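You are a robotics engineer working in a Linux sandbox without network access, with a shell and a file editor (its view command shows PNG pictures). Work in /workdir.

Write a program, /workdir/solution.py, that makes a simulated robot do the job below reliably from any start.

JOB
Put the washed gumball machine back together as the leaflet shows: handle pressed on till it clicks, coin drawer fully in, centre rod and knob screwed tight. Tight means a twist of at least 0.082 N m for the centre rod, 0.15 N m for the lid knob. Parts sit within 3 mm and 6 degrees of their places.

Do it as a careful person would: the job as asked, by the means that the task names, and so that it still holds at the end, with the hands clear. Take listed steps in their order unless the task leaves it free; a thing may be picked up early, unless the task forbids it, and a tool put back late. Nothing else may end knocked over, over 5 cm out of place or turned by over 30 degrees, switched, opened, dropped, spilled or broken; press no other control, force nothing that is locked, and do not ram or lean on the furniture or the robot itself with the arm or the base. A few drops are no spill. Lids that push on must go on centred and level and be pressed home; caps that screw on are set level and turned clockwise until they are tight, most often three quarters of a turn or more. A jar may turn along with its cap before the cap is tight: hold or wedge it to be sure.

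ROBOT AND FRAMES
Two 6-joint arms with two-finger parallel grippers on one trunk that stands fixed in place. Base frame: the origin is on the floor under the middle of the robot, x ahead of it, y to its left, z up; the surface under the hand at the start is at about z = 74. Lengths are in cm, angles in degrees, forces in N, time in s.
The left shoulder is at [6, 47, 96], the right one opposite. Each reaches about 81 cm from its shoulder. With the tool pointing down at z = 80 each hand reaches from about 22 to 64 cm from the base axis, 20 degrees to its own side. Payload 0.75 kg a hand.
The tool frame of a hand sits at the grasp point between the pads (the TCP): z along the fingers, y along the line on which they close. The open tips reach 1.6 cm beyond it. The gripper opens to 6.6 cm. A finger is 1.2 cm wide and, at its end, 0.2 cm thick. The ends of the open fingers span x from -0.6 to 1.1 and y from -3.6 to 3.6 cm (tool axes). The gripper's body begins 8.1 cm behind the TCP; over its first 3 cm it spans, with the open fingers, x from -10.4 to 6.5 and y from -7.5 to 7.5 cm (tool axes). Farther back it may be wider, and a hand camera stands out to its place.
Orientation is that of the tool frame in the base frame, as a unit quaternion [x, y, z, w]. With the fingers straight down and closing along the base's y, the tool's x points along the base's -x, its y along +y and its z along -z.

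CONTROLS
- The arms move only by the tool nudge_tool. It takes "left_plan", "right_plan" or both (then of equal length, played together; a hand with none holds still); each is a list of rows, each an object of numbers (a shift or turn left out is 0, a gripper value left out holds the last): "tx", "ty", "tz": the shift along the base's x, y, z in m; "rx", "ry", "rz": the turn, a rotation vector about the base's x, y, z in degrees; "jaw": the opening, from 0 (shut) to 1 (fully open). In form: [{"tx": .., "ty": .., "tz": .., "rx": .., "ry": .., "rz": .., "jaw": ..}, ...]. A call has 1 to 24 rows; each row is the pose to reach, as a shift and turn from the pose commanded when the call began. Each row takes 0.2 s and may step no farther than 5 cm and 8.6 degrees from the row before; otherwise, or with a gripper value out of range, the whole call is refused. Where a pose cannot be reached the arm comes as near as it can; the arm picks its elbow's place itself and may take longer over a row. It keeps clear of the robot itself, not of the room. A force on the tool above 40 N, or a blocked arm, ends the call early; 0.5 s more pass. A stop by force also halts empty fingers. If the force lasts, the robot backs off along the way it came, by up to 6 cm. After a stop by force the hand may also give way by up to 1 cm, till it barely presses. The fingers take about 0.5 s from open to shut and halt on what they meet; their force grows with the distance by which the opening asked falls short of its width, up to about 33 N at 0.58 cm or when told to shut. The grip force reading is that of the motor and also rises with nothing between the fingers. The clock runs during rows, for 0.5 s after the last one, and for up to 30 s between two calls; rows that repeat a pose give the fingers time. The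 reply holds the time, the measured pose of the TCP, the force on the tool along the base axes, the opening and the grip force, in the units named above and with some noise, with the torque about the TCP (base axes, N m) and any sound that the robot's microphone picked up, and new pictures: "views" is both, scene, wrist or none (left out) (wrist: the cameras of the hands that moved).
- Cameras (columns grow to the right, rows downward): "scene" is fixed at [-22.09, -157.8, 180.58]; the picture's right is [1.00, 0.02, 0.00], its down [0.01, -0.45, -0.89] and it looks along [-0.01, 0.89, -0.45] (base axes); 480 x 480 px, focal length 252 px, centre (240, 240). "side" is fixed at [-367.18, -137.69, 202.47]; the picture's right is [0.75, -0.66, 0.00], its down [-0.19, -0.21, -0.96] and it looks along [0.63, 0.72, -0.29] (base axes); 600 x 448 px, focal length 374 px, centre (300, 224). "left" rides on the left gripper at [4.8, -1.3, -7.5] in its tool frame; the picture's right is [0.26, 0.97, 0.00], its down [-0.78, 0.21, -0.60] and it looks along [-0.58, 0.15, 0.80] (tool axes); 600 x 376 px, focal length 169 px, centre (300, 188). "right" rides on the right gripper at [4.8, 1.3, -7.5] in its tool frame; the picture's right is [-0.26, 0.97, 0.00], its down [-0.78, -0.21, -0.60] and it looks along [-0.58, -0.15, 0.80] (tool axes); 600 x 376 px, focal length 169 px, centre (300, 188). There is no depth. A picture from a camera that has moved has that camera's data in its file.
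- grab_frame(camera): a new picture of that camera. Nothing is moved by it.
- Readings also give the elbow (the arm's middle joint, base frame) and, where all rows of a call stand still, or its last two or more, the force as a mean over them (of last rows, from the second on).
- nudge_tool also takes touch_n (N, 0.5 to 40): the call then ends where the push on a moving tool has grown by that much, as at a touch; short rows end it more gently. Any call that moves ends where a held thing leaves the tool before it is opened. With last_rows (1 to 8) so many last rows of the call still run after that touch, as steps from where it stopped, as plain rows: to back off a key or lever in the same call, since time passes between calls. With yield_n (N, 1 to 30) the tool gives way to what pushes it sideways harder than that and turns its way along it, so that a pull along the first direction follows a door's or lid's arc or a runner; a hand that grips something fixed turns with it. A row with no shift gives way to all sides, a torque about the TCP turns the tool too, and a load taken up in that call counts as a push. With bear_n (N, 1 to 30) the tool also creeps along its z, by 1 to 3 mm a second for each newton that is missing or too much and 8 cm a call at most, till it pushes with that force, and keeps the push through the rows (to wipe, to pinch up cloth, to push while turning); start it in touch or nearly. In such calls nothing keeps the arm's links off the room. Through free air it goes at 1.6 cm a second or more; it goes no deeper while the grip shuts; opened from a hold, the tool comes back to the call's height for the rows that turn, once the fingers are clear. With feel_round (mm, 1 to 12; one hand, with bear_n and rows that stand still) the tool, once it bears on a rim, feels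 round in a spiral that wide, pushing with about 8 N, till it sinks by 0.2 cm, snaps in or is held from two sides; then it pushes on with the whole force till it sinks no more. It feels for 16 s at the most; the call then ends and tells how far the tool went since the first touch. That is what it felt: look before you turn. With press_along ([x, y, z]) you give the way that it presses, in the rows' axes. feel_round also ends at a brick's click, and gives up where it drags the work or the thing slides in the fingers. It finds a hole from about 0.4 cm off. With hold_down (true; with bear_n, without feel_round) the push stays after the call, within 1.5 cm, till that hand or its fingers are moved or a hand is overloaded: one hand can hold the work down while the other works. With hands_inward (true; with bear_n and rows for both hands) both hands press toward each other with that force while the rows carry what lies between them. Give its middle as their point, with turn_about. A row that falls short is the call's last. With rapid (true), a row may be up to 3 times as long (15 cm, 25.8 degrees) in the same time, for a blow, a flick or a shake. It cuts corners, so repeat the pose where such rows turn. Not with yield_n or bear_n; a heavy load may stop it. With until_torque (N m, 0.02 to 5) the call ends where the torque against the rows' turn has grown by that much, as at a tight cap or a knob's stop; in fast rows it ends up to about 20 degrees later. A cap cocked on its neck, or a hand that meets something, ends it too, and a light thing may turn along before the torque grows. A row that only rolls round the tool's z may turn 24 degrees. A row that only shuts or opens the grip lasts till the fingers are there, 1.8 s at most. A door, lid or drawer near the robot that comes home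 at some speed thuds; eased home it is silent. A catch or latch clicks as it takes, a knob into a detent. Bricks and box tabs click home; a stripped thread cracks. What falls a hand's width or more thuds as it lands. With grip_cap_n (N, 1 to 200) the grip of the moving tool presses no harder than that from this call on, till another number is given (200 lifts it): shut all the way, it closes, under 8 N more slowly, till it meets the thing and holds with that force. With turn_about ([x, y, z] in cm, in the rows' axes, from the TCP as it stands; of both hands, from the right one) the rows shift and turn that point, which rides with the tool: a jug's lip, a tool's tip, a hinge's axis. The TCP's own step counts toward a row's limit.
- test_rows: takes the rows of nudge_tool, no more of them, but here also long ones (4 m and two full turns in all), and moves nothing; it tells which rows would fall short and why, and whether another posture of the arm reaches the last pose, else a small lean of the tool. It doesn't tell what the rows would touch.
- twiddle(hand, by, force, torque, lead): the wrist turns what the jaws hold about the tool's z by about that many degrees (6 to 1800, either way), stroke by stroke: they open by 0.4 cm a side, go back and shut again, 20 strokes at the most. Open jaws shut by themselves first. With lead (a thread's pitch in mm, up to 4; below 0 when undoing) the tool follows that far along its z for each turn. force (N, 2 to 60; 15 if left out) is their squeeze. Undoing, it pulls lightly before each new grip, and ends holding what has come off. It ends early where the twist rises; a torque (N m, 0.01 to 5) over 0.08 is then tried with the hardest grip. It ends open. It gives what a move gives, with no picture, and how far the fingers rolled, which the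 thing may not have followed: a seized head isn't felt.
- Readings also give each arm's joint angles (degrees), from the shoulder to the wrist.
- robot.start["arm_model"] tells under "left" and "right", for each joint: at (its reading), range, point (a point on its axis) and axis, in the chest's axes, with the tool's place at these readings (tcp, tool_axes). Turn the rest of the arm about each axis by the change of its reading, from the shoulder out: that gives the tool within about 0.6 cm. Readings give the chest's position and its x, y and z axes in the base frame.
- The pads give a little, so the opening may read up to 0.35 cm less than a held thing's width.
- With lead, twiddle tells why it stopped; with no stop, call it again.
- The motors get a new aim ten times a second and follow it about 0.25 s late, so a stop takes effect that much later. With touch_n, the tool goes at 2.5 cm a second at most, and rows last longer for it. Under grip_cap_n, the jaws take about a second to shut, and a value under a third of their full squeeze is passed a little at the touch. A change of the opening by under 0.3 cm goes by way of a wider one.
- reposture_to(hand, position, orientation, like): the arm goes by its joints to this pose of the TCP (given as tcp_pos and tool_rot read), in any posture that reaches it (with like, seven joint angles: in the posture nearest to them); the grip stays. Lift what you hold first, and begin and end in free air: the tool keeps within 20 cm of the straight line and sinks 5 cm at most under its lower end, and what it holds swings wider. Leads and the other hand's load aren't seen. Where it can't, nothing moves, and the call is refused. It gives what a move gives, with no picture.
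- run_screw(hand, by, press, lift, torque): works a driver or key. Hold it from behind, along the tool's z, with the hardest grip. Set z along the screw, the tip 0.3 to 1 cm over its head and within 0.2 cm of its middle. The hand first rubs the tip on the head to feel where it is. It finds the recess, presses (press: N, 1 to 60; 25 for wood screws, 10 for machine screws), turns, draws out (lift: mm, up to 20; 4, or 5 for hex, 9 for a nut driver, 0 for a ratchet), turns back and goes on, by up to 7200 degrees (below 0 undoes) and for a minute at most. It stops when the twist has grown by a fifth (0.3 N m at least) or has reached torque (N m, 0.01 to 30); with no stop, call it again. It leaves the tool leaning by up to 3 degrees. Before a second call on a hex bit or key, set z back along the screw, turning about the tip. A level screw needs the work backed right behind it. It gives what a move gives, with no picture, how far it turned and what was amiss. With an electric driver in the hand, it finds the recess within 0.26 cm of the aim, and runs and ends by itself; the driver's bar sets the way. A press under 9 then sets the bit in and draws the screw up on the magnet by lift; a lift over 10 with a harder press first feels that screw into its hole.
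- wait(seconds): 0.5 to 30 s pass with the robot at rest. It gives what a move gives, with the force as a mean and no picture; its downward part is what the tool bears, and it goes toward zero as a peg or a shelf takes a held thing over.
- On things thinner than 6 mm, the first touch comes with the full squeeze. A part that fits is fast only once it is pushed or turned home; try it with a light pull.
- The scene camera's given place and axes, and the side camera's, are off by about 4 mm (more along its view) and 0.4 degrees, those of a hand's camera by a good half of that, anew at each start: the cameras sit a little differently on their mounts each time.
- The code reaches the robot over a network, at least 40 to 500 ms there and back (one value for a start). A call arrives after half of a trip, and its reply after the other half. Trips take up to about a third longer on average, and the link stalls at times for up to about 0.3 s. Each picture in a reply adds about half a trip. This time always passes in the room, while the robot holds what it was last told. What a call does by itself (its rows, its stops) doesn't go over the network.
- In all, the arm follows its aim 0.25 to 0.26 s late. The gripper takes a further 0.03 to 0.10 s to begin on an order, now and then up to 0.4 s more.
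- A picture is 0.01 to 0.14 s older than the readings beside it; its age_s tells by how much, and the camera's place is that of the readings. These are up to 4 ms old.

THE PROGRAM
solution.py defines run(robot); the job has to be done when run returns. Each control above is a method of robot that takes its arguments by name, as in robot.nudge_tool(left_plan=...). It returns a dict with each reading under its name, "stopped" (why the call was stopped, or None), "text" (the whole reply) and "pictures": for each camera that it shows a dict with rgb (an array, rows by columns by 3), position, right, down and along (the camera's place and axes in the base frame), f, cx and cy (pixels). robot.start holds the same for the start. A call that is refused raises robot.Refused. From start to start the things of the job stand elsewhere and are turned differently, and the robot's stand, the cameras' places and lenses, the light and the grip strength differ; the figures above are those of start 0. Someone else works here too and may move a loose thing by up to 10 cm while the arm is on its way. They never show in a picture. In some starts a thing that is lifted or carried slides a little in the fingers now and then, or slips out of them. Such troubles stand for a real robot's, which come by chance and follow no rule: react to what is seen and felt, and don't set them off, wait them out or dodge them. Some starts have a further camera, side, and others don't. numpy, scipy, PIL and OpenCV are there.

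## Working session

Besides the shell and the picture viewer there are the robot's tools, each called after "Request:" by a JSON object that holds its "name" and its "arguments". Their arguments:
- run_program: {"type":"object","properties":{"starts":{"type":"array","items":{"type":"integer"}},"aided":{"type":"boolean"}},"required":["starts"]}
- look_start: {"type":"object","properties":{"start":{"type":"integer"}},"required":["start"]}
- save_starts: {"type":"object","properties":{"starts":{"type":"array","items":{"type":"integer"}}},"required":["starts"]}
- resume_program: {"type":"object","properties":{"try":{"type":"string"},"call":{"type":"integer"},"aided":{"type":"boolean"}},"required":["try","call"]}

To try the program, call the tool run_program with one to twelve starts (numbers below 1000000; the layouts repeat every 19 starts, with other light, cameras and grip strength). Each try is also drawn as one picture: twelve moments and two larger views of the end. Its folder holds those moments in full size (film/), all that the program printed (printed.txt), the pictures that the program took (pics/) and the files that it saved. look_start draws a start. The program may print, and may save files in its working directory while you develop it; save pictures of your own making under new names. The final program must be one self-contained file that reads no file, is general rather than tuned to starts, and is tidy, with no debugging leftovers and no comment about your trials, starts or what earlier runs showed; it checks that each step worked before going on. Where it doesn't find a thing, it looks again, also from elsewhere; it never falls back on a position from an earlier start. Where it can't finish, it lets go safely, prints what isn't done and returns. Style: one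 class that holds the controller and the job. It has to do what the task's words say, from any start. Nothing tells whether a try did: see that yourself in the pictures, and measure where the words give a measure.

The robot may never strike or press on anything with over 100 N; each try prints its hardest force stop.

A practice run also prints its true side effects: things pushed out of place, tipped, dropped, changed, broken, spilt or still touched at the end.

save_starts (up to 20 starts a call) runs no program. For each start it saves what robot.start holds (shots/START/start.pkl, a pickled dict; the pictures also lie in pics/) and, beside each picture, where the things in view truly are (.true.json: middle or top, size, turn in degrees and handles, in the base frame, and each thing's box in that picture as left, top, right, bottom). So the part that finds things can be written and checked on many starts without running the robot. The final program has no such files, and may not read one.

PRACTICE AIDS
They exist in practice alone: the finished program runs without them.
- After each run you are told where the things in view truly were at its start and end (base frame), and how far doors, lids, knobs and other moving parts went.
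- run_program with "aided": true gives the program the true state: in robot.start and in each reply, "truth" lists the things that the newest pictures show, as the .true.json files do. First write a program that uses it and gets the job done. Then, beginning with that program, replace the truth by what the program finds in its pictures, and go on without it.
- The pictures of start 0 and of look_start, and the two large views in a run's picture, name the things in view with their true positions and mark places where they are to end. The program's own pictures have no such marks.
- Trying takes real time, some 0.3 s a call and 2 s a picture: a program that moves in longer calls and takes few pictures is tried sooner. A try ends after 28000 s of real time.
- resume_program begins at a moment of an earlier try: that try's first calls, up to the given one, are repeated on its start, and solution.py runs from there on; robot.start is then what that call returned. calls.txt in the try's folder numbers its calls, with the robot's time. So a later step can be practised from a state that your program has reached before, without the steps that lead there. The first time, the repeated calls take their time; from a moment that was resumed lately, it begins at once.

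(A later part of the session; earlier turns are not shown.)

```bash
cd /workdir; sed -n 1,260p src/g_core.py
```

```text
# ---------------------------------------------------------------- the controller and the job

ARM_DOUBT = np.r_[1.5, 1.5, 1.5, 3, 3, 3, 0, 0.05, 0.3, 0.5, 0.5, 0, 0.04, 0.04, 0.06, 0.2, 0.2, 0.2] + 1e-4
READING_NOISE = spread(0.04, 0.15)
# Doubts of a held part's pose: as just gripped, at rest, after sliding and after swivelling in the pinch.
GRIPPED, STILL = spread(0.08, 0.04, 0.08, 0.8, 1.5, 0.8), spread(0.06, 0.01, 0.06, 0.1, 1.2, 0.1)
SLID, SWUNG = spread(0.3, 0.02, 0.3, 0.4, 2.5, 0.4), spread(0.08, 0.02, 0.08, 0.3, 3.5, 0.3)
SIDE_PARTS = ('drawer', 'chute', 'plate', 'handle')
STAGES = (['drawer'], ['chute', 'plate', 'handle'], ['wheel', 'baffle', 'rod', 'ring', 'globe', 'lid', 'knob'])
SWEEP = 9  # how far the machine reaches from its axis
PARKED = np.array([5, -35, 105, 0, 90, 0.])


class Assembler:
    """Finds the parts, calibrates the arms on them, and assembles the machine. A step that fails raises RuntimeError."""

    def __init__(self, robot):
        self.robot = robot
        self.random = np.random.default_rng(1)
        self.arms = {side: SimpleNamespace(side=side, errors=slice(18 * k, 18 * k + 18), held=None, job=None, friction=np.c_[np.zeros(6), PLAY],
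                                           friction_doubt=np.diag([0.25, 0.1]) * PLAY[:, None, None] ** 2)
                     for k, side in enumerate(SIDES)}
        self.clicks = 0
        self.take_readings(robot.start)
        self.guess = np.r_[np.zeros(36), TABLE]
        self.guess_doubt = np.r_[ARM_DOUBT, ARM_DOUBT, 0.3]
        self.estimate, self.covariance = self.guess.copy(), np.diag(self.guess_doubt ** 2)
        self.sightings, self.spots, self.fitted, self.ignored, self.lost = [], {}, [], [], set()
        self.machine, self.setbacks, self.homes = PARTS['body'].model, [], {}
        for arm in self.arms.values():
            arm.aim, arm.aim_known = arm.read, False
            self.find_mount(arm, robot.start['pictures'][arm.side])

    # ------------------------------------------------------------ readings and plain moves

    def take_readings(self, reply):
        self.reply = reply
        self.clicks += any(word in reply['text'].partition('heard:')[2].split('\n')[0] for word in ('snap', 'click'))
        for side, arm in self.arms.items():
            arm.read, arm.gap = read_angles(side, reply), reply[side + '_finger_gap']

    def angles(self, arm, read=None):
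        return true_angles(arm.side, self.estimate[arm.errors], arm.read if read is None else read)

    def readings_for(self, arm, q):
        return q - (self.angles(arm, q) - q)

    def tool(self, arm):
        return tool_at(arm.side, self.angles(arm))

    def other(self, arm):
        return next(a for a in self.arms.values() if a is not arm)

    def command(self, control, arm, **arguments):
        """Calls a control that moves the arm by itself, after which its aim is known only roughly."""
        self.take_readings(getattr(self.robot, control)(**arguments))
        arm.aim, arm.aim_known = arm.read, False
        if arm.held and ('left the tool' in (self.reply['stopped'] or '') or arm.gap < arm.held_gap - 0.8):
            name, arm.held = arm.held, None
            self.new_spot(name, self.tool(arm) @ arm.hold)
            self.lose(name, 'slipped out of the fingers')

    def lose(self, name, why):
        """Ends the step; the part has to be found again."""
        self.lost.add(name)
        raise RuntimeError('the %s %s' % (PARTS[name].title, why))

    def send(self, arm, aims, gap=None, turn_limit=8.3, **options):
        """Rows that aim the joints at these readings. Tells whether they ran to their end."""
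        corners = np.r_[[arm.aim], aims]
        poses = tool_at(arm.side, corners)
        steps = step_between(poses[:-1], poses[1:])
        turns = np.maximum(norm(steps[:, 3:]), np.abs(np.diff(corners, axis=0)).max(1))
        pieces = np.maximum(norm(steps[:, :3]) / 4.8, turns / turn_limit).astype(int) + 1
        aims = np.concatenate([np.linspace(a, b, n + 1)[1:] for a, b, n in zip(corners, aims, pieces)])
        for rows in np.array_split(aims, -(-len(aims) // 24)):
            origin, poses = tool_at(arm.side, arm.aim), tool_at(arm.side, rows)
            steps = np.c_[(poses[:, :3, 3] - origin[:3, 3]) / 100, rotvec(poses @ inverse(origin))]
            plan = [dict(zip(('tx', 'ty', 'tz', 'rx', 'ry', 'rz'), step.tolist())) for step in steps]
            if gap is not None:
                plan[0]['jaw'], gap = float(np.clip(gap / OPEN, 0, 1)), None
            known = arm.aim_known
            self.command('nudge_tool', arm, **{arm.side + '_plan': plan}, **options)
            if self.reply['stopped']:
                return False
            arm.aim, arm.aim_known = rows[-1], known
        return True

    def slack(self, arm, q):
        """By how much the joints' aim must differ from their readings for the arm to bear only itself."""
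        return arm.friction[:, 0] + DROOP * gravity_loads(arm.side, q)

    def follow(self, arm, path, gap=None, free=True, force=(0, 0, 0)):
        """Moves through rows of joint angles, each aim leading by the friction that the joint has to overcome."""
        if not arm.aim_known:
            self.reposture(arm, self.angles(arm))
        readings, way, ways = self.readings_for(arm, path), np.zeros(6), []
        steps = np.diff(np.r_[[arm.read], readings], axis=0)
        for step, ahead in zip(steps, np.cumsum(steps[::-1], 0)[::-1]):
            way = np.where(np.abs(step) + np.abs(ahead) > 0.03, np.sign(step), way)
            ways.append(way)
        play = arm.friction[:, 1] + DRAG * np.abs(gravity_loads(arm.side, readings))
        push = lead_for(arm.side, readings[-1], force)
        aims = readings + self.slack(arm, readings) + np.array(ways) * play
        rest = readings[-1] + self.slack(arm, readings[-1]) + push
        aims = np.r_[aims, aims[-1] + np.outer([0.33, 0.67, 1], push)] if push.any() else aims
        done = self.send(arm, np.r_[aims, aims[-1:], aims[-1:], [rest]], gap)
        if done and free:
            self.learn_friction(arm, way, readings[-1] - arm.read, np.abs(steps).sum(0))
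        return done

    def learn_friction(self, arm, way, shortfall, distance):
        """Kalman step for the middle and half width of each joint's dead band."""
        doubt = arm.friction_doubt + np.diag([1, 0.3]) * (PLAY ** 2 * (0.01 + 0.08 * min(distance.max() / 20, 1)))[:, None, None]
        slope = np.stack([np.abs(way), way], 1)
        cross = (doubt @ slope[..., None])[..., 0]
        gain = cross / (dot(slope, cross) + 0.13 ** 2 + (0.1 * min(distance.max() / 10, 1)) ** 2)[:, None]
        arm.friction += gain * np.clip(shortfall, -0.6, 0.6)[:, None]
        arm.friction[:, 1] = np.clip(arm.friction[:, 1], 0.2 * PLAY, 2 * PLAY)
        arm.friction_doubt = doubt - gain[:, :, None] * cross[:, None]

    def paced(self, arm, corners, pace):
        """Rows along a line through joint space, at most pace cm apart, that start and end gently."""
        part = np.linspace(0, 1, 41)[1:, None]
        q = np.concatenate([corners[:1]] + [a + part * (b - a) for a, b in zip(corners, corners[1:])])
        tools = tool_at(arm.side, q)
        steps = step_between(tools[:-1], tools[1:])
        rows = np.max([norm(steps[:, :3]) / pace, norm(steps[:, 3:]) / min(2 * pace, 6.5),
                       np.abs(np.diff(q, axis=0)).max(1) / 8], 0)
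        rows = np.r_[0, np.cumsum(rows + 1e-9)]
        count = int(np.ceil(rows[-1])) + 2 * (rows[-1] > 1.5)
        speed = np.minimum(np.minimum(np.arange(1, count + 1), np.arange(count, 0, -1)) / 3, 1)
        at = np.cumsum(speed) / speed.sum() * rows[-1]
        return np.stack([np.interp(at, rows, joint) for joint in q.T], 1)

    def line(self, arm, start, end, q=None):
        """Joint angles along a straight line of the tool."""
        step = step_between(start, end)
        count = int(max(norm(step[:3]) / 2, norm(step[3:]) / 6)) + 2
        path = [self.angles(arm) if q is None else q]
        for tool in moved(start, np.linspace(0, 1, count)[:, None] * step):
            path.append(posture_near(arm.side, tool, path[-1]))
        return np.array(path[1:])

    def slide(self, arm, tool, pace=1.5, gap=None, free=True, force=(0, 0, 0)):
        """Moves the tool along a straight line, and then pushes with the force."""
        path = self.line(arm, self.tool(arm), tool)
        if leeway(path).min() < -9:
            raise RuntimeError('a short move lies out of reach')
        return self.follow(arm, self.paced(arm, path, pace), gap, free, force)

    def settle(self, arm, tool, point=PINCH, within=0.05, axes=np.eye(3), tries=7, free=True):
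        """Corrects the tool's pose till a point of it (tool frame) lies within the given distances along the axes."""
        weights = np.eye(6) / 0.7
        weights[:3, :3] = tool[:3, :3].T @ axes / within
        for _ in range(tries):
            q = self.angles(arm)
            miss = step_between(tool_at(arm.side, q + np.r_[np.zeros((1, 6)), np.eye(6)]) @ pose(point), tool @ pose(point)) @ weights
            if norm(miss[0, :3]) < 1 and norm(miss[0, 3:]) < 1.3:
                break
            slope, effort = (miss[0] - miss[1:]).T, np.diag([0.1, 0.3, 0.3, 0.3, 0.3, 0.3])
            for stiff in (1e4, 0):
                step = np.linalg.solve(slope.T @ slope + effort + np.diag([0, stiff, 0, 0, 0, 0]), slope.T @ miss[0])
                if norm((miss[0] - slope @ step)[3:]) < 0.9:
                    break
            step = np.where(np.abs(step) < 0.025, 0, step)
            self.follow(arm, self.paced(arm, np.array([q, q + step]), 0.5), free=free)

    def roll(self, arm, angle, turn_limit=23, **options):
        """Turns the hand clockwise about its own axis, by the last joint alone."""
        return self.send(arm, np.tile(arm.aim + (0, 0, 0, 0, 0, SIDES[arm.side] * angle), (3, 1)), None, turn_limit, **options)

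    def grip(self, arm, gap, force=200):
        """Opens or shuts the fingers without moving the arm."""
        self.send(arm, np.tile(arm.aim, (3, 1)), gap, grip_cap_n=force)

    # ------------------------------------------------------------ calibration
    # The unknowns are each arm's errors, the table's height and the spots (x, y, heading) where parts were seen.

    def new_spot(self, name, place, doubt=(2, 2, 30), lie=None):
        """From now on the part counts as lying about at this pose; earlier sightings stay with its old spot."""
        if lie is None:
            lie = self.spots[name].lie if name in self.spots else np.eye(4)
        flat = place @ inverse(lie)
        values = [flat[0, 3], flat[1, 3], heading(flat)]
        self.spots[name] = SimpleNamespace(at=len(self.estimate) + np.arange(3), lie=lie)
        self.guess, self.estimate = np.r_[self.guess, values], np.r_[self.estimate, values]
        self.guess_doubt = np.r_[self.guess_doubt, doubt]
        self.covariance = np.pad(self.covariance, (0, 3))
        self.covariance[-3:, -3:] = np.diag(np.square(doubt))

    def where(self, name):
        if name in self.fitted:
            return self.where('body') @ PARTS[name].seat
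        x, y, angle = self.estimate[self.spots[name].at]
        return shift(x, y, self.estimate[36]) @ spin(Z, angle) @ self.spots[name].lie

    def camera(self, view):
        arm = self.arms[view.side]
        return moved(tool_at(arm.side, self.angles(arm, view.read)) @ arm.mount, self.estimate[arm.errors][12:])

    def mount(self, arm):
        return moved(arm.mount, self.estimate[arm.errors][12:])

    def expected(self, arm, read, at, lie):
        """Poses of spots in the camera's frame, their slopes by the unknowns that matter, and those unknowns."""
        unknowns = np.c_[np.tile(np.r_[arm.errors, 36], (len(at), 1)), at]
        v = self.estimate[unknowns] + np.r_[np.zeros((1, 22)), np.eye(22)][:, None] * 0.01
        camera = moved(tool_at(arm.side, true_angles(arm.side, v, read)) @ arm.mount, v[..., 12:18])
        seen = inverse(camera) @ shift(v[..., 19], v[..., 20], v[..., 18]) @ spin(Z, v[..., 21]) @ lie
        return seen[0], np.moveaxis(step_between(seen[0], seen[1:]), 0, -1) / 0.01, unknowns

    def foresee(self, arm, read, name):
        """Where a part should show in the camera's frame at these readings, and the doubt of that."""
        spot = self.spots[name]
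        seen, slope, unknowns = self.expected(arm, read, np.tile(spot.at, (len(read), 1)), spot.lie)
        return seen, slope @ self.covariance[np.ix_(unknowns[0], unknowns[0])] @ np.swapaxes(slope, 1, 2)

    def record(self, view, name, found):
        noise = seen_from(found.seen, READING_NOISE)
        knowledge = found.knowledge @ np.linalg.inv(np.eye(6) + noise @ found.knowledge)
        self.sightings.append(SimpleNamespace(side=view.side, read=view.read, spot=self.spots[name], seen=found.seen,
                                              knowledge=(knowledge + knowledge.T) / 2))
        for _ in range(3):
            self.improve_estimate()

    def improve_estimate(self):
        """One robust Gauss-Newton step over all sightings."""
        normal = np.diag(self.guess_doubt ** -2.0)
        pull = normal @ (self.guess - self.estimate)
        for arm in self.arms.values():
            own = [s for s in self.sightings if s.side == arm.side]
            if not own:
                continue
            seen, slopes, unknowns = self.expected(arm, *(np.array(v) for v in zip(*[(s.read, s.spot.at, s.spot.lie) for s in own])))
            misses = step_between(seen, np.array([s.seen for s in own]))
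            for s, slope, index, miss in zip(own, slopes, unknowns, misses):
                s.misfit = miss @ s.knowledge @ miss
                weight = s.knowledge / (1 + getattr(s, 'tried', 0) * s.misfit / 25)
                s.tried = 1
                normal[np.ix_(index, index)] += slope.T @ weight @ slope
                pull[index] += slope.T @ weight @ miss
        self.covariance = np.linalg.inv(normal)
        self.estimate = self.estimate + self.covariance @ pull

    # ------------------------------------------------------------ looking

    def view_of(self, arm, picture):
        return SimpleNamespace(side=arm.side, read=arm.read, focal=picture['f'],
                               centre=np.array([picture['cx'], picture['cy']]) - 0.5,
                               image=cv2.GaussianBlur(picture['rgb'].astype(np.float32), (0, 0), 0.6),
                               mask=np.zeros(picture['rgb'].shape[:2], np.uint8))

    def find_mount(self, arm, picture):
        tool = inverse(given_pose(picture)) @ tool_at(arm.side, arm.read)
        found = fit(self.view_of(arm, picture), sampled(finger_shape(arm.gap), 0.15), tool, seen_from(tool, spread(0.25, 0.2)))
        arm.mount = inverse(found.seen if found.worth > 0.5 else tool)
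```

```bash
cd /workdir; sed -n 260,460p src/g_core.py
```

```text
    def picture(self, arm):
        view = self.view_of(arm, self.robot.grab_frame(camera=arm.side)['pictures'][arm.side])
        view.mask = finger_mask(view, self.mount(arm), arm.gap)
        return view

    def blockers(self, view, name):
        """Triangles, in the camera's frame, of the other parts that may stand in front of this one."""
        arm, back = self.arms[view.side], inverse(self.camera(view))
        faces = [NO_FACES]
        if arm.held not in (None, name):
            faces.append(carry(inverse(self.mount(arm)) @ arm.hold, PARTS[arm.held].model['faces']))
        target = (inverse(self.mount(arm)) @ arm.hold if arm.held == name else back @ self.where(name))[:3, 3]
        for other in self.lying():
            seen = back @ self.where(other)
            if other != name and norm(np.cross(seen[:3, 3], unit(target))) < 14 and seen[2, 3] < target[2] + 12:
                faces.append(carry(seen, self.model_of(other)['faces']))
        return np.concatenate(faces)

    def model_of(self, name):
        return self.machine if name == 'body' else PARTS[name].model

    def lying(self):
        """The parts that lie on the table."""
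        held = [arm.held for arm in self.arms.values()]
        return [name for name in self.spots if name not in held and name not in self.fitted]

    def measure(self, view, name):
        """Fits a part on the table in a picture. Gives its pose as this camera sees it, or None if it is not there."""
        seen, doubt = (v[0] for v in self.foresee(self.arms[view.side], view.read[None], name))
        found = fit(view, self.model_of(name), seen, 2 * (doubt + seen_from(seen, READING_NOISE)), self.blockers(view, name))
        if not convincing(found):
            return None
        self.record(view, name, found)
        return self.camera(view) @ found.seen

    def fit_held(self, view, hold, doubt):
        """Fits the held part; doubt is the covariance of its pose about the fingertips, in the tool's axes."""
        arm = self.arms[view.side]
        found = fit(view, self.model_of(arm.held), inverse(self.mount(arm)) @ hold, seen_from(pose(-arm.grasp.pinch) @ hold, doubt),
                    self.blockers(view, arm.held))
        found.hold = self.mount(arm) @ found.seen
        return found

    def measure_held(self, view, doubt=None):
        """Checks how the part sits in the hand. Unless a doubt is given, it counts as moved only on clear evidence."""
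        arm = self.arms[view.side]
        best = self.fit_held(view, arm.hold, spread(0, 0) if doubt is None else doubt)
        rivals = [(self.fit_held(view, arm.hold, STILL), 0.08)] if doubt is None else []

        def swivelled(axis, angles):
            return pose(arm.grasp.pinch) @ spin(axis, np.outer(angles, (1, -1)).ravel()) @ pose(-arm.grasp.pinch) @ arm.hold

        if arm.held in HANGING:
            rivals += [(self.fit_held(view, hold, GRIPPED), 0.04) for hold in swivelled(X, [1, 3, 5.5, 8])]
        if best.worth < 0.75 * arm.clearness:
            rivals += [(self.fit_held(view, arm.hold, SLID), 0.13)]
            rivals += [(self.fit_held(view, hold, SWUNG), 0.16) for hold in swivelled(Y, [6, 13, 21, 30])]
        weight = max(best.weight, 5)
        best = max([(best, 0)] + rivals, key=lambda rival: rival[0].evidence - rival[1] * weight)[0]
        if best.worth > 0.3:
            arm.hold, arm.clearness = best.hold, max(best.worth, 0.5 * (arm.clearness + best.worth), 0.55)
        return best.worth > 0.3

    # ------------------------------------------------------------ keeping clear

    def obstacles(self, skip=(), close=None, body=None):
        """Poses and blocks of the table, the robot's stand, what stands behind the parts, and the parts.
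        With close, the fingers' ends may come near the table and the parts so named; body puts the machine elsewhere."""
        blocks = [(shift(z=self.estimate[36]), solid(200, 200, (-50, 0)), close is not None and 'close'),
                  (np.eye(4), solid((-30, 19), 67, (0, 84)), None), (self.backdrop, solid((0, 60), 100, 60), None)]
        blocks += [(pose(shoulder(side)), disc(8, -15, 6), 'base') for side in SIDES]
        machine = ['body'] + self.fitted if body is not None else []
        return blocks + [(body @ PARTS[name].seat if name in machine else self.where(name), block, name in (close or ()) and 'close')
                         for name in self.lying() + self.fitted if name not in (*skip, *self.ignored) for block in PARTS[name].solids]

    def balls(self, arm, gap=None):
        """Balls that cover the hand and what it holds, in the tool's frame."""
        balls = hand_balls(arm.side, arm.gap if gap is None else gap)
        if arm.held:
            load = balls_of(PARTS[arm.held].solids)
            balls = np.r_[balls, np.c_[carry(arm.hold, load[:, :3]), load[:, 3]]]
        return balls

    def clearance(self, arm, q, balls, obstacles, alone=False):
        """For each posture, the middles of the arm's balls and how far each is from touching anything."""
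        middles, radii = arm_balls(arm.side, q, balls)
        room = np.full(middles.shape[:-1], 30.0)
        low, high = middles.reshape(-1, 3).min(0), middles.reshape(-1, 3).max(0)
        for place, block, kind in obstacles:
            middle = carry(place, block.middle)
            if norm(middle - np.clip(middle, low, high)) < norm(block.half) + 9:
                own = slice(6 * (kind == 'close'), len(balls) if kind == 'base' else None)
                room[..., own] = np.minimum(room[..., own], distance_to(block, carry(inverse(place), middles[..., own, :])))
        if not alone:
            other = self.other(arm)
            theirs, sizes = arm_balls(other.side, self.angles(other), self.balls(other))
            near = norm(theirs - np.clip(theirs, low, high)) < 16
            if near.any():
                room = np.minimum(room, (norm(middles[..., None, :] - theirs[near]) - sizes[near]).min(-1) - 1)
        return middles, room - radii

    def route(self, arm, goal, balls, care=1.0):
        """Corners of a free path through joint space, found in a road map whose roads are checked as needed."""
        start, obstacles = self.angles(arm), self.obstacles()
        ends, end_room = self.clearance(arm, np.array([start, goal]), balls, obstacles)
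        margin = care * np.where(balls_are_fine(balls), 1.8, 2.5)
        lean = angle_between(tool_at(arm.side, np.array([start, goal]))[:, :3, :3] @ arm.hold[:3, 2], Z).max() if arm.held else 0

        def free(q):
            middles, room = self.clearance(arm, q, balls, obstacles)
            needed = np.minimum(margin, (end_room - 0.15 / care + 0.15 * care * norm(middles[:, None] - ends)).min(1))
            upright = arm.held not in TOP_HEAVY or angle_between(tool_at(arm.side, q)[:, :3, :3] @ arm.hold[:3, 2], Z) < lean + 15
            return (room >= needed).all(1) & upright

        tools = tool_at(arm.side, np.array([start, goal]))
        nodes = [start, goal]
        for part, up, back in product((0, 0.33, 0.67, 1), (0, 3, 7, 12, 18, 26), (0, 7, 15)):
            q = start + part * (goal - start)
            tool = pose(tools[0, :3, 3] + part * (tools[1, :3, 3] - tools[0, :3, 3]), tool_at(arm.side, q)[:3, :3])
            if arm.held in TOP_HEAVY and lean < 20:
                top = tool[:3, :3] @ arm.hold[:3, 2]
                tool[:3, :3] = turn(np.degrees(np.cross(top, Z))) @ tool[:3, :3]
            tool[:3, 3] += up * Z + back * unit((shoulder(arm.side) - tool[:3, 3]) * (1, 1, 0))
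            nodes.append(posture_near(arm.side, tool, q))
        for end, back, up in product((0, 1), (2, 5, 9), (0, 3, 8)):
            nodes.append(posture_near(arm.side, shift(z=up) @ tools[end] @ shift(z=-back), nodes[end]))
        part = self.random.random((120, 1))
        nodes = np.r_[nodes, start + part * (goal - start) + self.random.normal((0, -15, 0, 0, 0, 0), (15, 15, 20, 25, 25, 30), (120, 6))]
        nodes = np.r_[nodes[:2], [q for q in nodes[2:] if leeway(q) > 1] or np.zeros((0, 6))]
        nodes = nodes[free(nodes) | (np.arange(len(nodes)) < 2)]
        roads = norm((nodes[:, None] - nodes) * (1, 1, 0.8, 0.4, 0.5, 0.3)) + 6 + 25 * (np.outer(nodes[:, 4], nodes[:, 4]) < 0)
        checked = set()
        for _ in range(400):
            way, before = [1], dijkstra(roads, indices=0, return_predecessors=True)[1]
            if before[1] < 0:
                break
            while way[-1]:
                way.append(before[way[-1]])
            for a, b in zip(way, way[1:]):
                if (a, b) not in checked:
                    count = int(roads[a, b] / 1.5) + 2
                    if not free(np.linspace(nodes[a], nodes[b], count)[1:-1]).all():
                        roads[a, b] = roads[b, a] = 0
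                        break
                    checked.add((a, b))
            else:
                return nodes[way[::-1]]
        if care > 0.4:
            return self.route(arm, goal, balls, care * 0.6)
        raise RuntimeError('no free way for the %s arm' % arm.side)

    def travel(self, arm, goal, gap=None):
        """Takes the arm to a posture by a free path."""
        for _ in range(3):
            corners = self.route(arm, goal, self.balls(arm, max(arm.gap, gap or 0)))
            flips = np.flatnonzero(corners[1:, 4] * corners[:-1, 4] < 0) + 1
            for k, leg in enumerate(np.split(corners, flips)):
                if k:
                    self.reposture(arm, leg[0])
                if len(leg) > 1 and not self.follow(arm, self.paced(arm, np.r_[[self.angles(arm)], leg[1:]], 2.5 if arm.held else 3.5), gap):
                    break
            if np.abs(self.angles(arm) - goal).max() < 8:
                return
        raise RuntimeError('the %s arm did not get where it was sent' % arm.side)

    def reposture(self, arm, q):
        """Goes by the joints, which passes the straight wrist and leaves the aim exactly known."""
        aim = self.readings_for(arm, q)
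        aim += self.slack(arm, aim)
        tool = tool_at(arm.side, aim)
        try:
            self.command('reposture_to', arm, hand=arm.side, position=tool[:3, 3].tolist(),
                         orientation=Rotation.from_matrix(tool[:3, :3]).as_quat().tolist(), like=np.insert(aim, 2, 0).tolist())
        except self.robot.Refused:
            raise RuntimeError('the %s arm cannot change its posture' % arm.side) from None
        if not self.reply['stopped']:
            arm.aim, arm.aim_known = aim, True

    def park(self, arm):
        if np.abs(self.angles(arm) - PARKED).max() > 8:
            self.travel(arm, PARKED)

    def effort(self, arm, q):
        """Cost of a posture: the way there, and lack of room for the joints."""
        return (0.02 * norm((q - self.angles(arm)) * (1, 1, 1, 0.6, 0.6, 0.5)) + 3 * np.exp(-np.maximum(leeway(q), 0) / 8)
                + 3 * (q[..., 4] < 0) + 0.00015 * q[..., 3] ** 2)

    def viewpoints(self, arm, target, distances, slopes, azimuths=np.arange(0, 360, 30), margin=2.0):
        """Postures from which the camera has the target in the free part of its picture, and their lines of sight."""
        distance, slope, azimuth, roll = grid(distances, slopes, azimuths, np.arange(0, 360, 30))
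        camera = pose(target) @ spin(Z, azimuth) @ spin(Y, 90 + np.array(slope)) @ spin(Z, roll) @ shift(z=-distance)
        tools = camera @ spin(X, -24) @ inverse(self.mount(arm))
        q = postures(arm.side, tools)[0]
        good = np.flatnonzero((leeway(q) > 4) & (tools[:, 2, 2] < -0.2))
        if len(good):
            good = good[self.clearance(arm, q[good], self.balls(arm), self.obstacles())[1].min(1) > margin]
        return q[good], camera[good, :3, 3]
```

```bash
cd /workdir; cat src/h_planning.py
```

```text
    # ------------------------------------------------------------ choosing grasps and places

    def stances(self, arm, name, tools, openings, way=4 * Z, close=(), body=None, careful=True):
        """For tool poses (places by grasps): the postures at them, backed off from them and shifted by way, and their cost."""
        q = postures(arm.side, np.stack([tools, tools @ shift(z=-4), pose(np.reshape(way, (-1, 1, 3))) @ tools], 2))
        room = np.where(np.nan_to_num(np.abs(q - q[..., :1, :]).max((-1, -2)), nan=99) < 60, leeway(q).min(-1), -99)
        cost = 4 * np.exp(-np.maximum(room, 0) / 9) + 3 * (q[..., 0, 4] < 0) + 0.0001 * q[..., 0, 3] ** 2
        cost = np.where(room > 1.5, cost, np.inf)
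        q, cost = np.where((cost[0] <= cost[1])[..., None, None], q[0], q[1]), cost.min(0)
        obstacles = self.obstacles([name], close, body) if careful else self.obstacles(PARTS, ())[1:]
        for opening in np.unique(openings):
            good = np.isfinite(cost) & (openings == opening)
            if good.any():
                free = self.clearance(arm, q[good], hand_balls(arm.side, opening), obstacles, alone=True)[1].min((1, 2))
                cost[good] += np.where(free > 0.2, 3 * np.exp(-np.maximum(free, 0) / 0.7), np.inf)
        return q, cost

    def takings(self, arm, name, places, choice):
        """Stances for taking a part from the table, or from where it lies askew in the machine."""
        close = ['body'] + self.fitted if self.in_machine(name) else []
        q, cost = self.stances(arm, name, places[:, None] @ choice.approach, choice.opening, self.way_out(name), close)
        return q, cost + choice.cost

    def in_machine(self, name):
        there = (inverse(self.where('body')) @ self.where(name))[:3, 3]
        return name != 'body' and there[2] > 0.3 and norm(there[:2]) < SWEEP

    def way_out(self, name):
        """The shift that frees a part from where it lies."""
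        if not self.in_machine(name):
            return Z * (5 if name == 'rod' else 3)
        body, door = self.where('body'), ENTRIES[name]
        out = (inverse(body) @ self.where(name) - PARTS[name].seat)[:3, 3] @ door.way
        return body[:3, :3] @ door.way * max(door.clear + 2 - out, 2)

    def fittings(self, arm, name, body):
        """For each final grasp of a part: the best turn of its seat, the postures there, and their cost."""
        choice, door, turns, seat = GRASPS[name][GRASPS[name].final], ENTRIES[name], symmetries(name), PARTS[name].seat
        machine, way = ['body'] + self.fitted, door.way * (door.clear + 2)
        q, cost = self.stances(arm, name, (body @ turns @ seat)[:, None] @ choice.tool, choice.opening, body[:3, :3] @ way, machine, body)
        cost[self.room_for(name, body @ pose(np.outer([0, 0.5, 1], way)) @ seat, machine).min() < 0.4] = np.inf
        cost += np.nan_to_num(stiffness_cost(q[..., 0, :]) / 2)
        if name in THREADS:
            cost += np.nan_to_num(SIDES[arm.side] * q[..., 0, 5] / 150 + 1) * (choice.lean == 0)
        if name == 'handle':
            for n, k in zip(*np.nonzero(np.isfinite(cost))):
                cost[n, k] += max(self.plan_brace(self.other(arm), body, q[n, k, 0]).cost - 6, 0)
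        best, each = cost.argmin(0), np.arange(len(choice))
        return turns[best], q[best, each], cost[best, each]

    def plan_brace(self, arm, body, busy):
        """How this arm can hold the body by its wall while the other one has the posture busy."""
        choice = GRASPS['body'][GRASPS['body'].tool[:, 1, 3] > -3]
        q, cost = (v[0] for v in self.stances(arm, 'body', (body @ choice.tool)[None], choice.opening, Z, self.fitted, body))
        cost += choice.cost + 3 * (np.abs(choice.tool[:, 0, 3]) > 3)
        theirs, sizes = arm_balls(self.other(arm).side, busy, hand_balls(self.other(arm).side, 4))
        for k in np.flatnonzero(np.isfinite(cost)):
            own, radii = arm_balls(arm.side, q[k], hand_balls(arm.side, 3))
            cost[k] += np.inf if (norm(own[..., None, :] - theirs) - sizes - radii[:, None]).min() < 3 else 0
        k = cost.argmin()
        return SimpleNamespace(arm=arm, grasp=choice[k], before=q[k, 1], cost=cost[k])

    def plan_fitting(self, name, body, places=None):
        """For each place of a part, the cheapest way to take it from there into the machine in one grasp."""
        places, choice = self.where(name)[None] if places is None else places, GRASPS[name][GRASPS[name].final]
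        plans = [SimpleNamespace(cost=np.inf)] * len(places)
        for arm in self.arms.values():
            turns, there, cost = self.fittings(arm, name, body)
            cost += [self.setbacks.count((arm.side, grasp.tool.tobytes())) for grasp in choice]
            good = np.argsort(cost + choice.cost)[:min(np.isfinite(cost).sum(), 5000 // len(places))]
            q, total = self.takings(arm, name, places, choice[good]) if len(good) else ((), ())
            for n, row in enumerate(total):
                k = (row + cost[good]).argmin()
                if row[k] + cost[good[k]] < plans[n].cost:
                    plans[n] = SimpleNamespace(arm=arm, grasp=choice[good[k]], before=q[n, k, 1], turn=turns[good[k]],
                                               there=there[good[k], 2], cost=row[k] + cost[good[k]])
        return plans

    def room_for(self, name, places, skip=()):
        """How far a part would be from other things at each of these places."""
        balls = balls_of(PARTS[name].solids)
        points = carry(places, balls[:, :3])
        return np.min([(distance_to(block, carry(inverse(place), points)) - balls[:, 3]).min(-1)
                       for place, block, _ in self.obstacles([name, *skip])[1:]], 0)

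    def plan_move(self, name, body, avoid=np.zeros((0, 3))):
        """The best way to put a part down elsewhere, from where it can go into the machine; avoid lists circles (x, y, radius)."""
        x, y, angle = self.random.uniform((22, -60, 0), (66, 60, 360), (3000, 3)).T
        places = shift(x, y, self.estimate[36]) @ spin(Z, angle)
        near, far = np.sort([norm(places[:, :2, 3] - shoulder(side)[:2]) for side in SIDES], 0)
        places = places[(near > 22) & (near < 62) & self.on_table(places, PARTS[name].reach)]
        room = np.minimum(self.room_for(name, places),
                          (norm(places[:, None, :2, 3] - avoid[:, :2]) - avoid[:, 2]).min(1, initial=99) - PARTS[name].reach)
        keep = np.flatnonzero(room > 1.5)[:700 if name in SIDE_PARTS else 200]
        if not len(keep):
            return SimpleNamespace(cost=np.inf)
        places, plans = places[keep], []
        later = np.minimum([plan.cost for plan in self.plan_fitting(name, body, places)], 14 + 0.1 * np.abs(places[:, 1, 3]))
        later += 3 * np.exp(-room[keep] / 2) + 0.02 * norm((places - self.where(name))[:, :3, 3])
        for arm in self.arms.values():
            q, cost = (v[0] for v in self.takings(arm, name, self.where(name)[None], GRASPS[name]))
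            good = np.argsort(cost)[:min(np.isfinite(cost).sum(), 24)]
            best = np.argsort(later + np.maximum(norm(places[:, :2, 3] - shoulder(arm.side)[:2]) - 60, 0) ** 2 / 12)[:150]
            if len(good):
                there, total = self.stances(arm, name, places[best, None] @ GRASPS[name].tool[good], GRASPS[name].opening[good])
                total += cost[good] + later[best, None]
                n, k = np.unravel_index(total.argmin(), total.shape)
                plans.append(SimpleNamespace(arm=arm, grasp=GRASPS[name][good[k]], before=q[good[k], 1], target=places[best[n]],
                                             there=there[n, k, 2], cost=total[n, k]))
        return min(plans, key=lambda plan: plan.cost, default=SimpleNamespace(cost=np.inf))

    def hindrances(self, name, stances):
        """What a stance for this part costs at best if loose parts may be cleared away, those parts, and circles to keep
        them out of. The function stances gives an arm's postures and their costs."""
        def best():
            options = [(arm, *stances(arm)) for arm in self.arms.values()]
            return min(((cost.min(), arm, q[cost.argmin()]) for arm, q, cost in options), key=lambda option: option[0])

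        cost, ignored = best()[0], self.ignored
        if cost > 5:
            loose = [other for other in self.lying() if other not in (name, 'body', 'rod', 'rest', *ignored)]
            self.ignored = ignored + loose
            cleared, arm, q = best()
            self.ignored = ignored
            if cleared + 4 < cost:
                middles, radii = arm_balls(arm.side, q, hand_balls(arm.side, 5))
                balls = np.c_[middles.reshape(-1, 3), np.tile(radii, len(q))]
                hits = [other for other in loose if min((distance_to(block, carry(inverse(self.where(other)), balls[:, :3]))
                                                         - balls[:, 3]).min() for block in PARTS[other].solids) < 1]
                return cleared + 2.5 * len(hits), hits, balls[balls[:, 2] - balls[:, 3] < TABLE + 10][:, [0, 1, 3]]
        return cost, [], np.zeros((0, 3))

    def ease_of_fitting(self, name, bodies):
        """Rough cost of fitting a part for each pose of the body, with a price for having to put it down on the way."""
        choice, door, costs = GRASPS[name][GRASPS[name].final], ENTRIES[name], []
        for arm in self.arms.values():
            taking = np.minimum(self.takings(arm, name, self.where(name)[None], choice)[1], 5 + choice.cost)
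            fitting = self.stances(arm, name, (bodies @ PARTS[name].seat)[:, None] @ choice.tool, choice.opening,
                                   bodies[:, :3, :3] @ door.way * (door.clear + 2), careful=False)[1]
            costs.append((taking + fitting).min(1))
        return np.minimum(np.min(costs, 0), 30)

    def in_the_way(self, bodies):
        """For each loose part, whether the body with what is fitted to it would touch it at these poses."""
        balls = np.concatenate([np.c_[carry(PARTS[name].seat, b[:, :3]), b[:, 3]] for name in ['body'] + self.fitted
                                for b in [balls_of(PARTS[name].solids)]])
        balls = balls[balls[:, 2] < 4]
        points = carry(bodies, balls[:, :3])
        return {name: np.min([(distance_to(block, carry(inverse(self.where(name)), points)) - balls[:, 3]).min(-1)
                              for block in PARTS[name].solids], 0) < (2.5 if name == 'globe' else 1.3)
                for name in self.lying() if name != 'body'}

    def plan_station(self, names):
        """Where the body should stand for fitting these parts: its poses on the way there, and the parts in that way."""
        now, sides = self.where('body'), [name for name in names if name in SIDE_PARTS]
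        x, y, angle = grid(np.arange(31, 58, 2.5), np.arange(-21, 22, 3.5), np.arange(-180, 180, 15) if sides else [0, -20, 20])
        steps = np.r_[np.zeros((1, 3)), np.c_[x - now[0, 3], y - now[1, 3], angle]]
        bodies = shift(*steps[:, :2].T) @ now @ spin(Z, steps[:, 2])
        near, far = np.sort([norm(bodies[:, :2, 3] - shoulder(side)[:2]) for side in SIDES], 0)
        cost = (np.maximum(near - 51, 0) ** 2 / 6 + np.maximum(far - 59, 0) ** 2 / 20) * (0.25 if sides else 1)
        cost += 0.04 * norm(steps[:, :2]) + 0.006 * np.abs(steps[:, 2]) + steps.any(1) * (2.5 + 99 * ~self.on_table(bodies, 7))
        for name in SIDE_PARTS:
            if name not in self.fitted:
                cost += self.ease_of_fitting(name, bodies) * (1 if name in names else 0.15)
        blocked = self.in_the_way(bodies)
        rough = cost + sum((20 if name in ('rest', 'rod') else 2.5) * hit for name, hit in blocked.items()) * steps.any(1)
        best = SimpleNamespace(cost=np.inf)
        for k in np.argsort(rough)[:120]:
            if rough[k] >= best.cost:
                break
            part, ways = np.linspace(0, 1, 2 + int(norm(steps[k, :2]) / 1.5 + abs(steps[k, 2]) / 10)) if k else np.zeros(1), []
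            for turned in (part, np.clip(2 * part - 1, 0, 1), np.clip(2 * part, 0, 1)):
                way = shift(*np.outer(steps[k, :2], part)) @ now @ spin(Z, turned * steps[k, 2])
                hits = [name for name, hit in self.in_the_way(way).items() if hit[1:].sum() > hit[0] * min(3, len(way) - 1)]
                ways.append(SimpleNamespace(cost=cost[k] + sum(20 if name in ('rest', 'rod') else 2.5 for name in hits), way=way, hits=hits))
            station = min(ways, key=lambda option: option.cost)
            self.ignored = station.hits
            for name in sides:
                if station.cost < best.cost:
                    station.cost += np.clip(self.hindrances(name, lambda arm: self.fittings(arm, name, bodies[k])[1:])[0] - 3, 0, 20)
            self.ignored = []
            best = min(best, station, key=lambda option: option.cost)
        return best

    def plan_drag(self, way):
        """The grasp on the body's wall that takes it farthest along its way."""
        plans, choice = [], GRASPS['body']
        choice = choice[choice.tool[:, 1, 3] > -3] if 'chute' in self.fitted else choice
        for arm in self.arms.values():
            tools = way[:, None] @ choice.tool
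            q, cost = self.stances(arm, 'body', tools, choice.opening, Z, self.fitted, careful=False)
            cost[0] = self.stances(arm, 'body', tools[:1], choice.opening, Z, self.fitted)[1][0]
            smooth = np.abs(np.diff(q[:, :, 0], axis=0, prepend=q[:1, :, 0])).max(-1) < 40
            good = np.cumprod(np.isfinite(cost) & smooth, 0).astype(bool)
            total = np.where(good, cost + stiffness_cost(q[:, :, 0]), 0).max(0) + choice.cost + 20 * (1 - good.mean(0)) + 99 * ~good[1]
            k = total.argmin()
            plans.append(SimpleNamespace(arm=arm, grasp=choice[k], before=q[0, k, 1], way=way[good[:, k]], cost=total[k]))
        return min(plans, key=lambda plan: plan.cost)

    def on_table(self, places, radius):
        return np.array([cv2.pointPolygonTest(self.work_area, (x, y), True) >= radius for x, y in places[:, :2, 3].tolist()])
```

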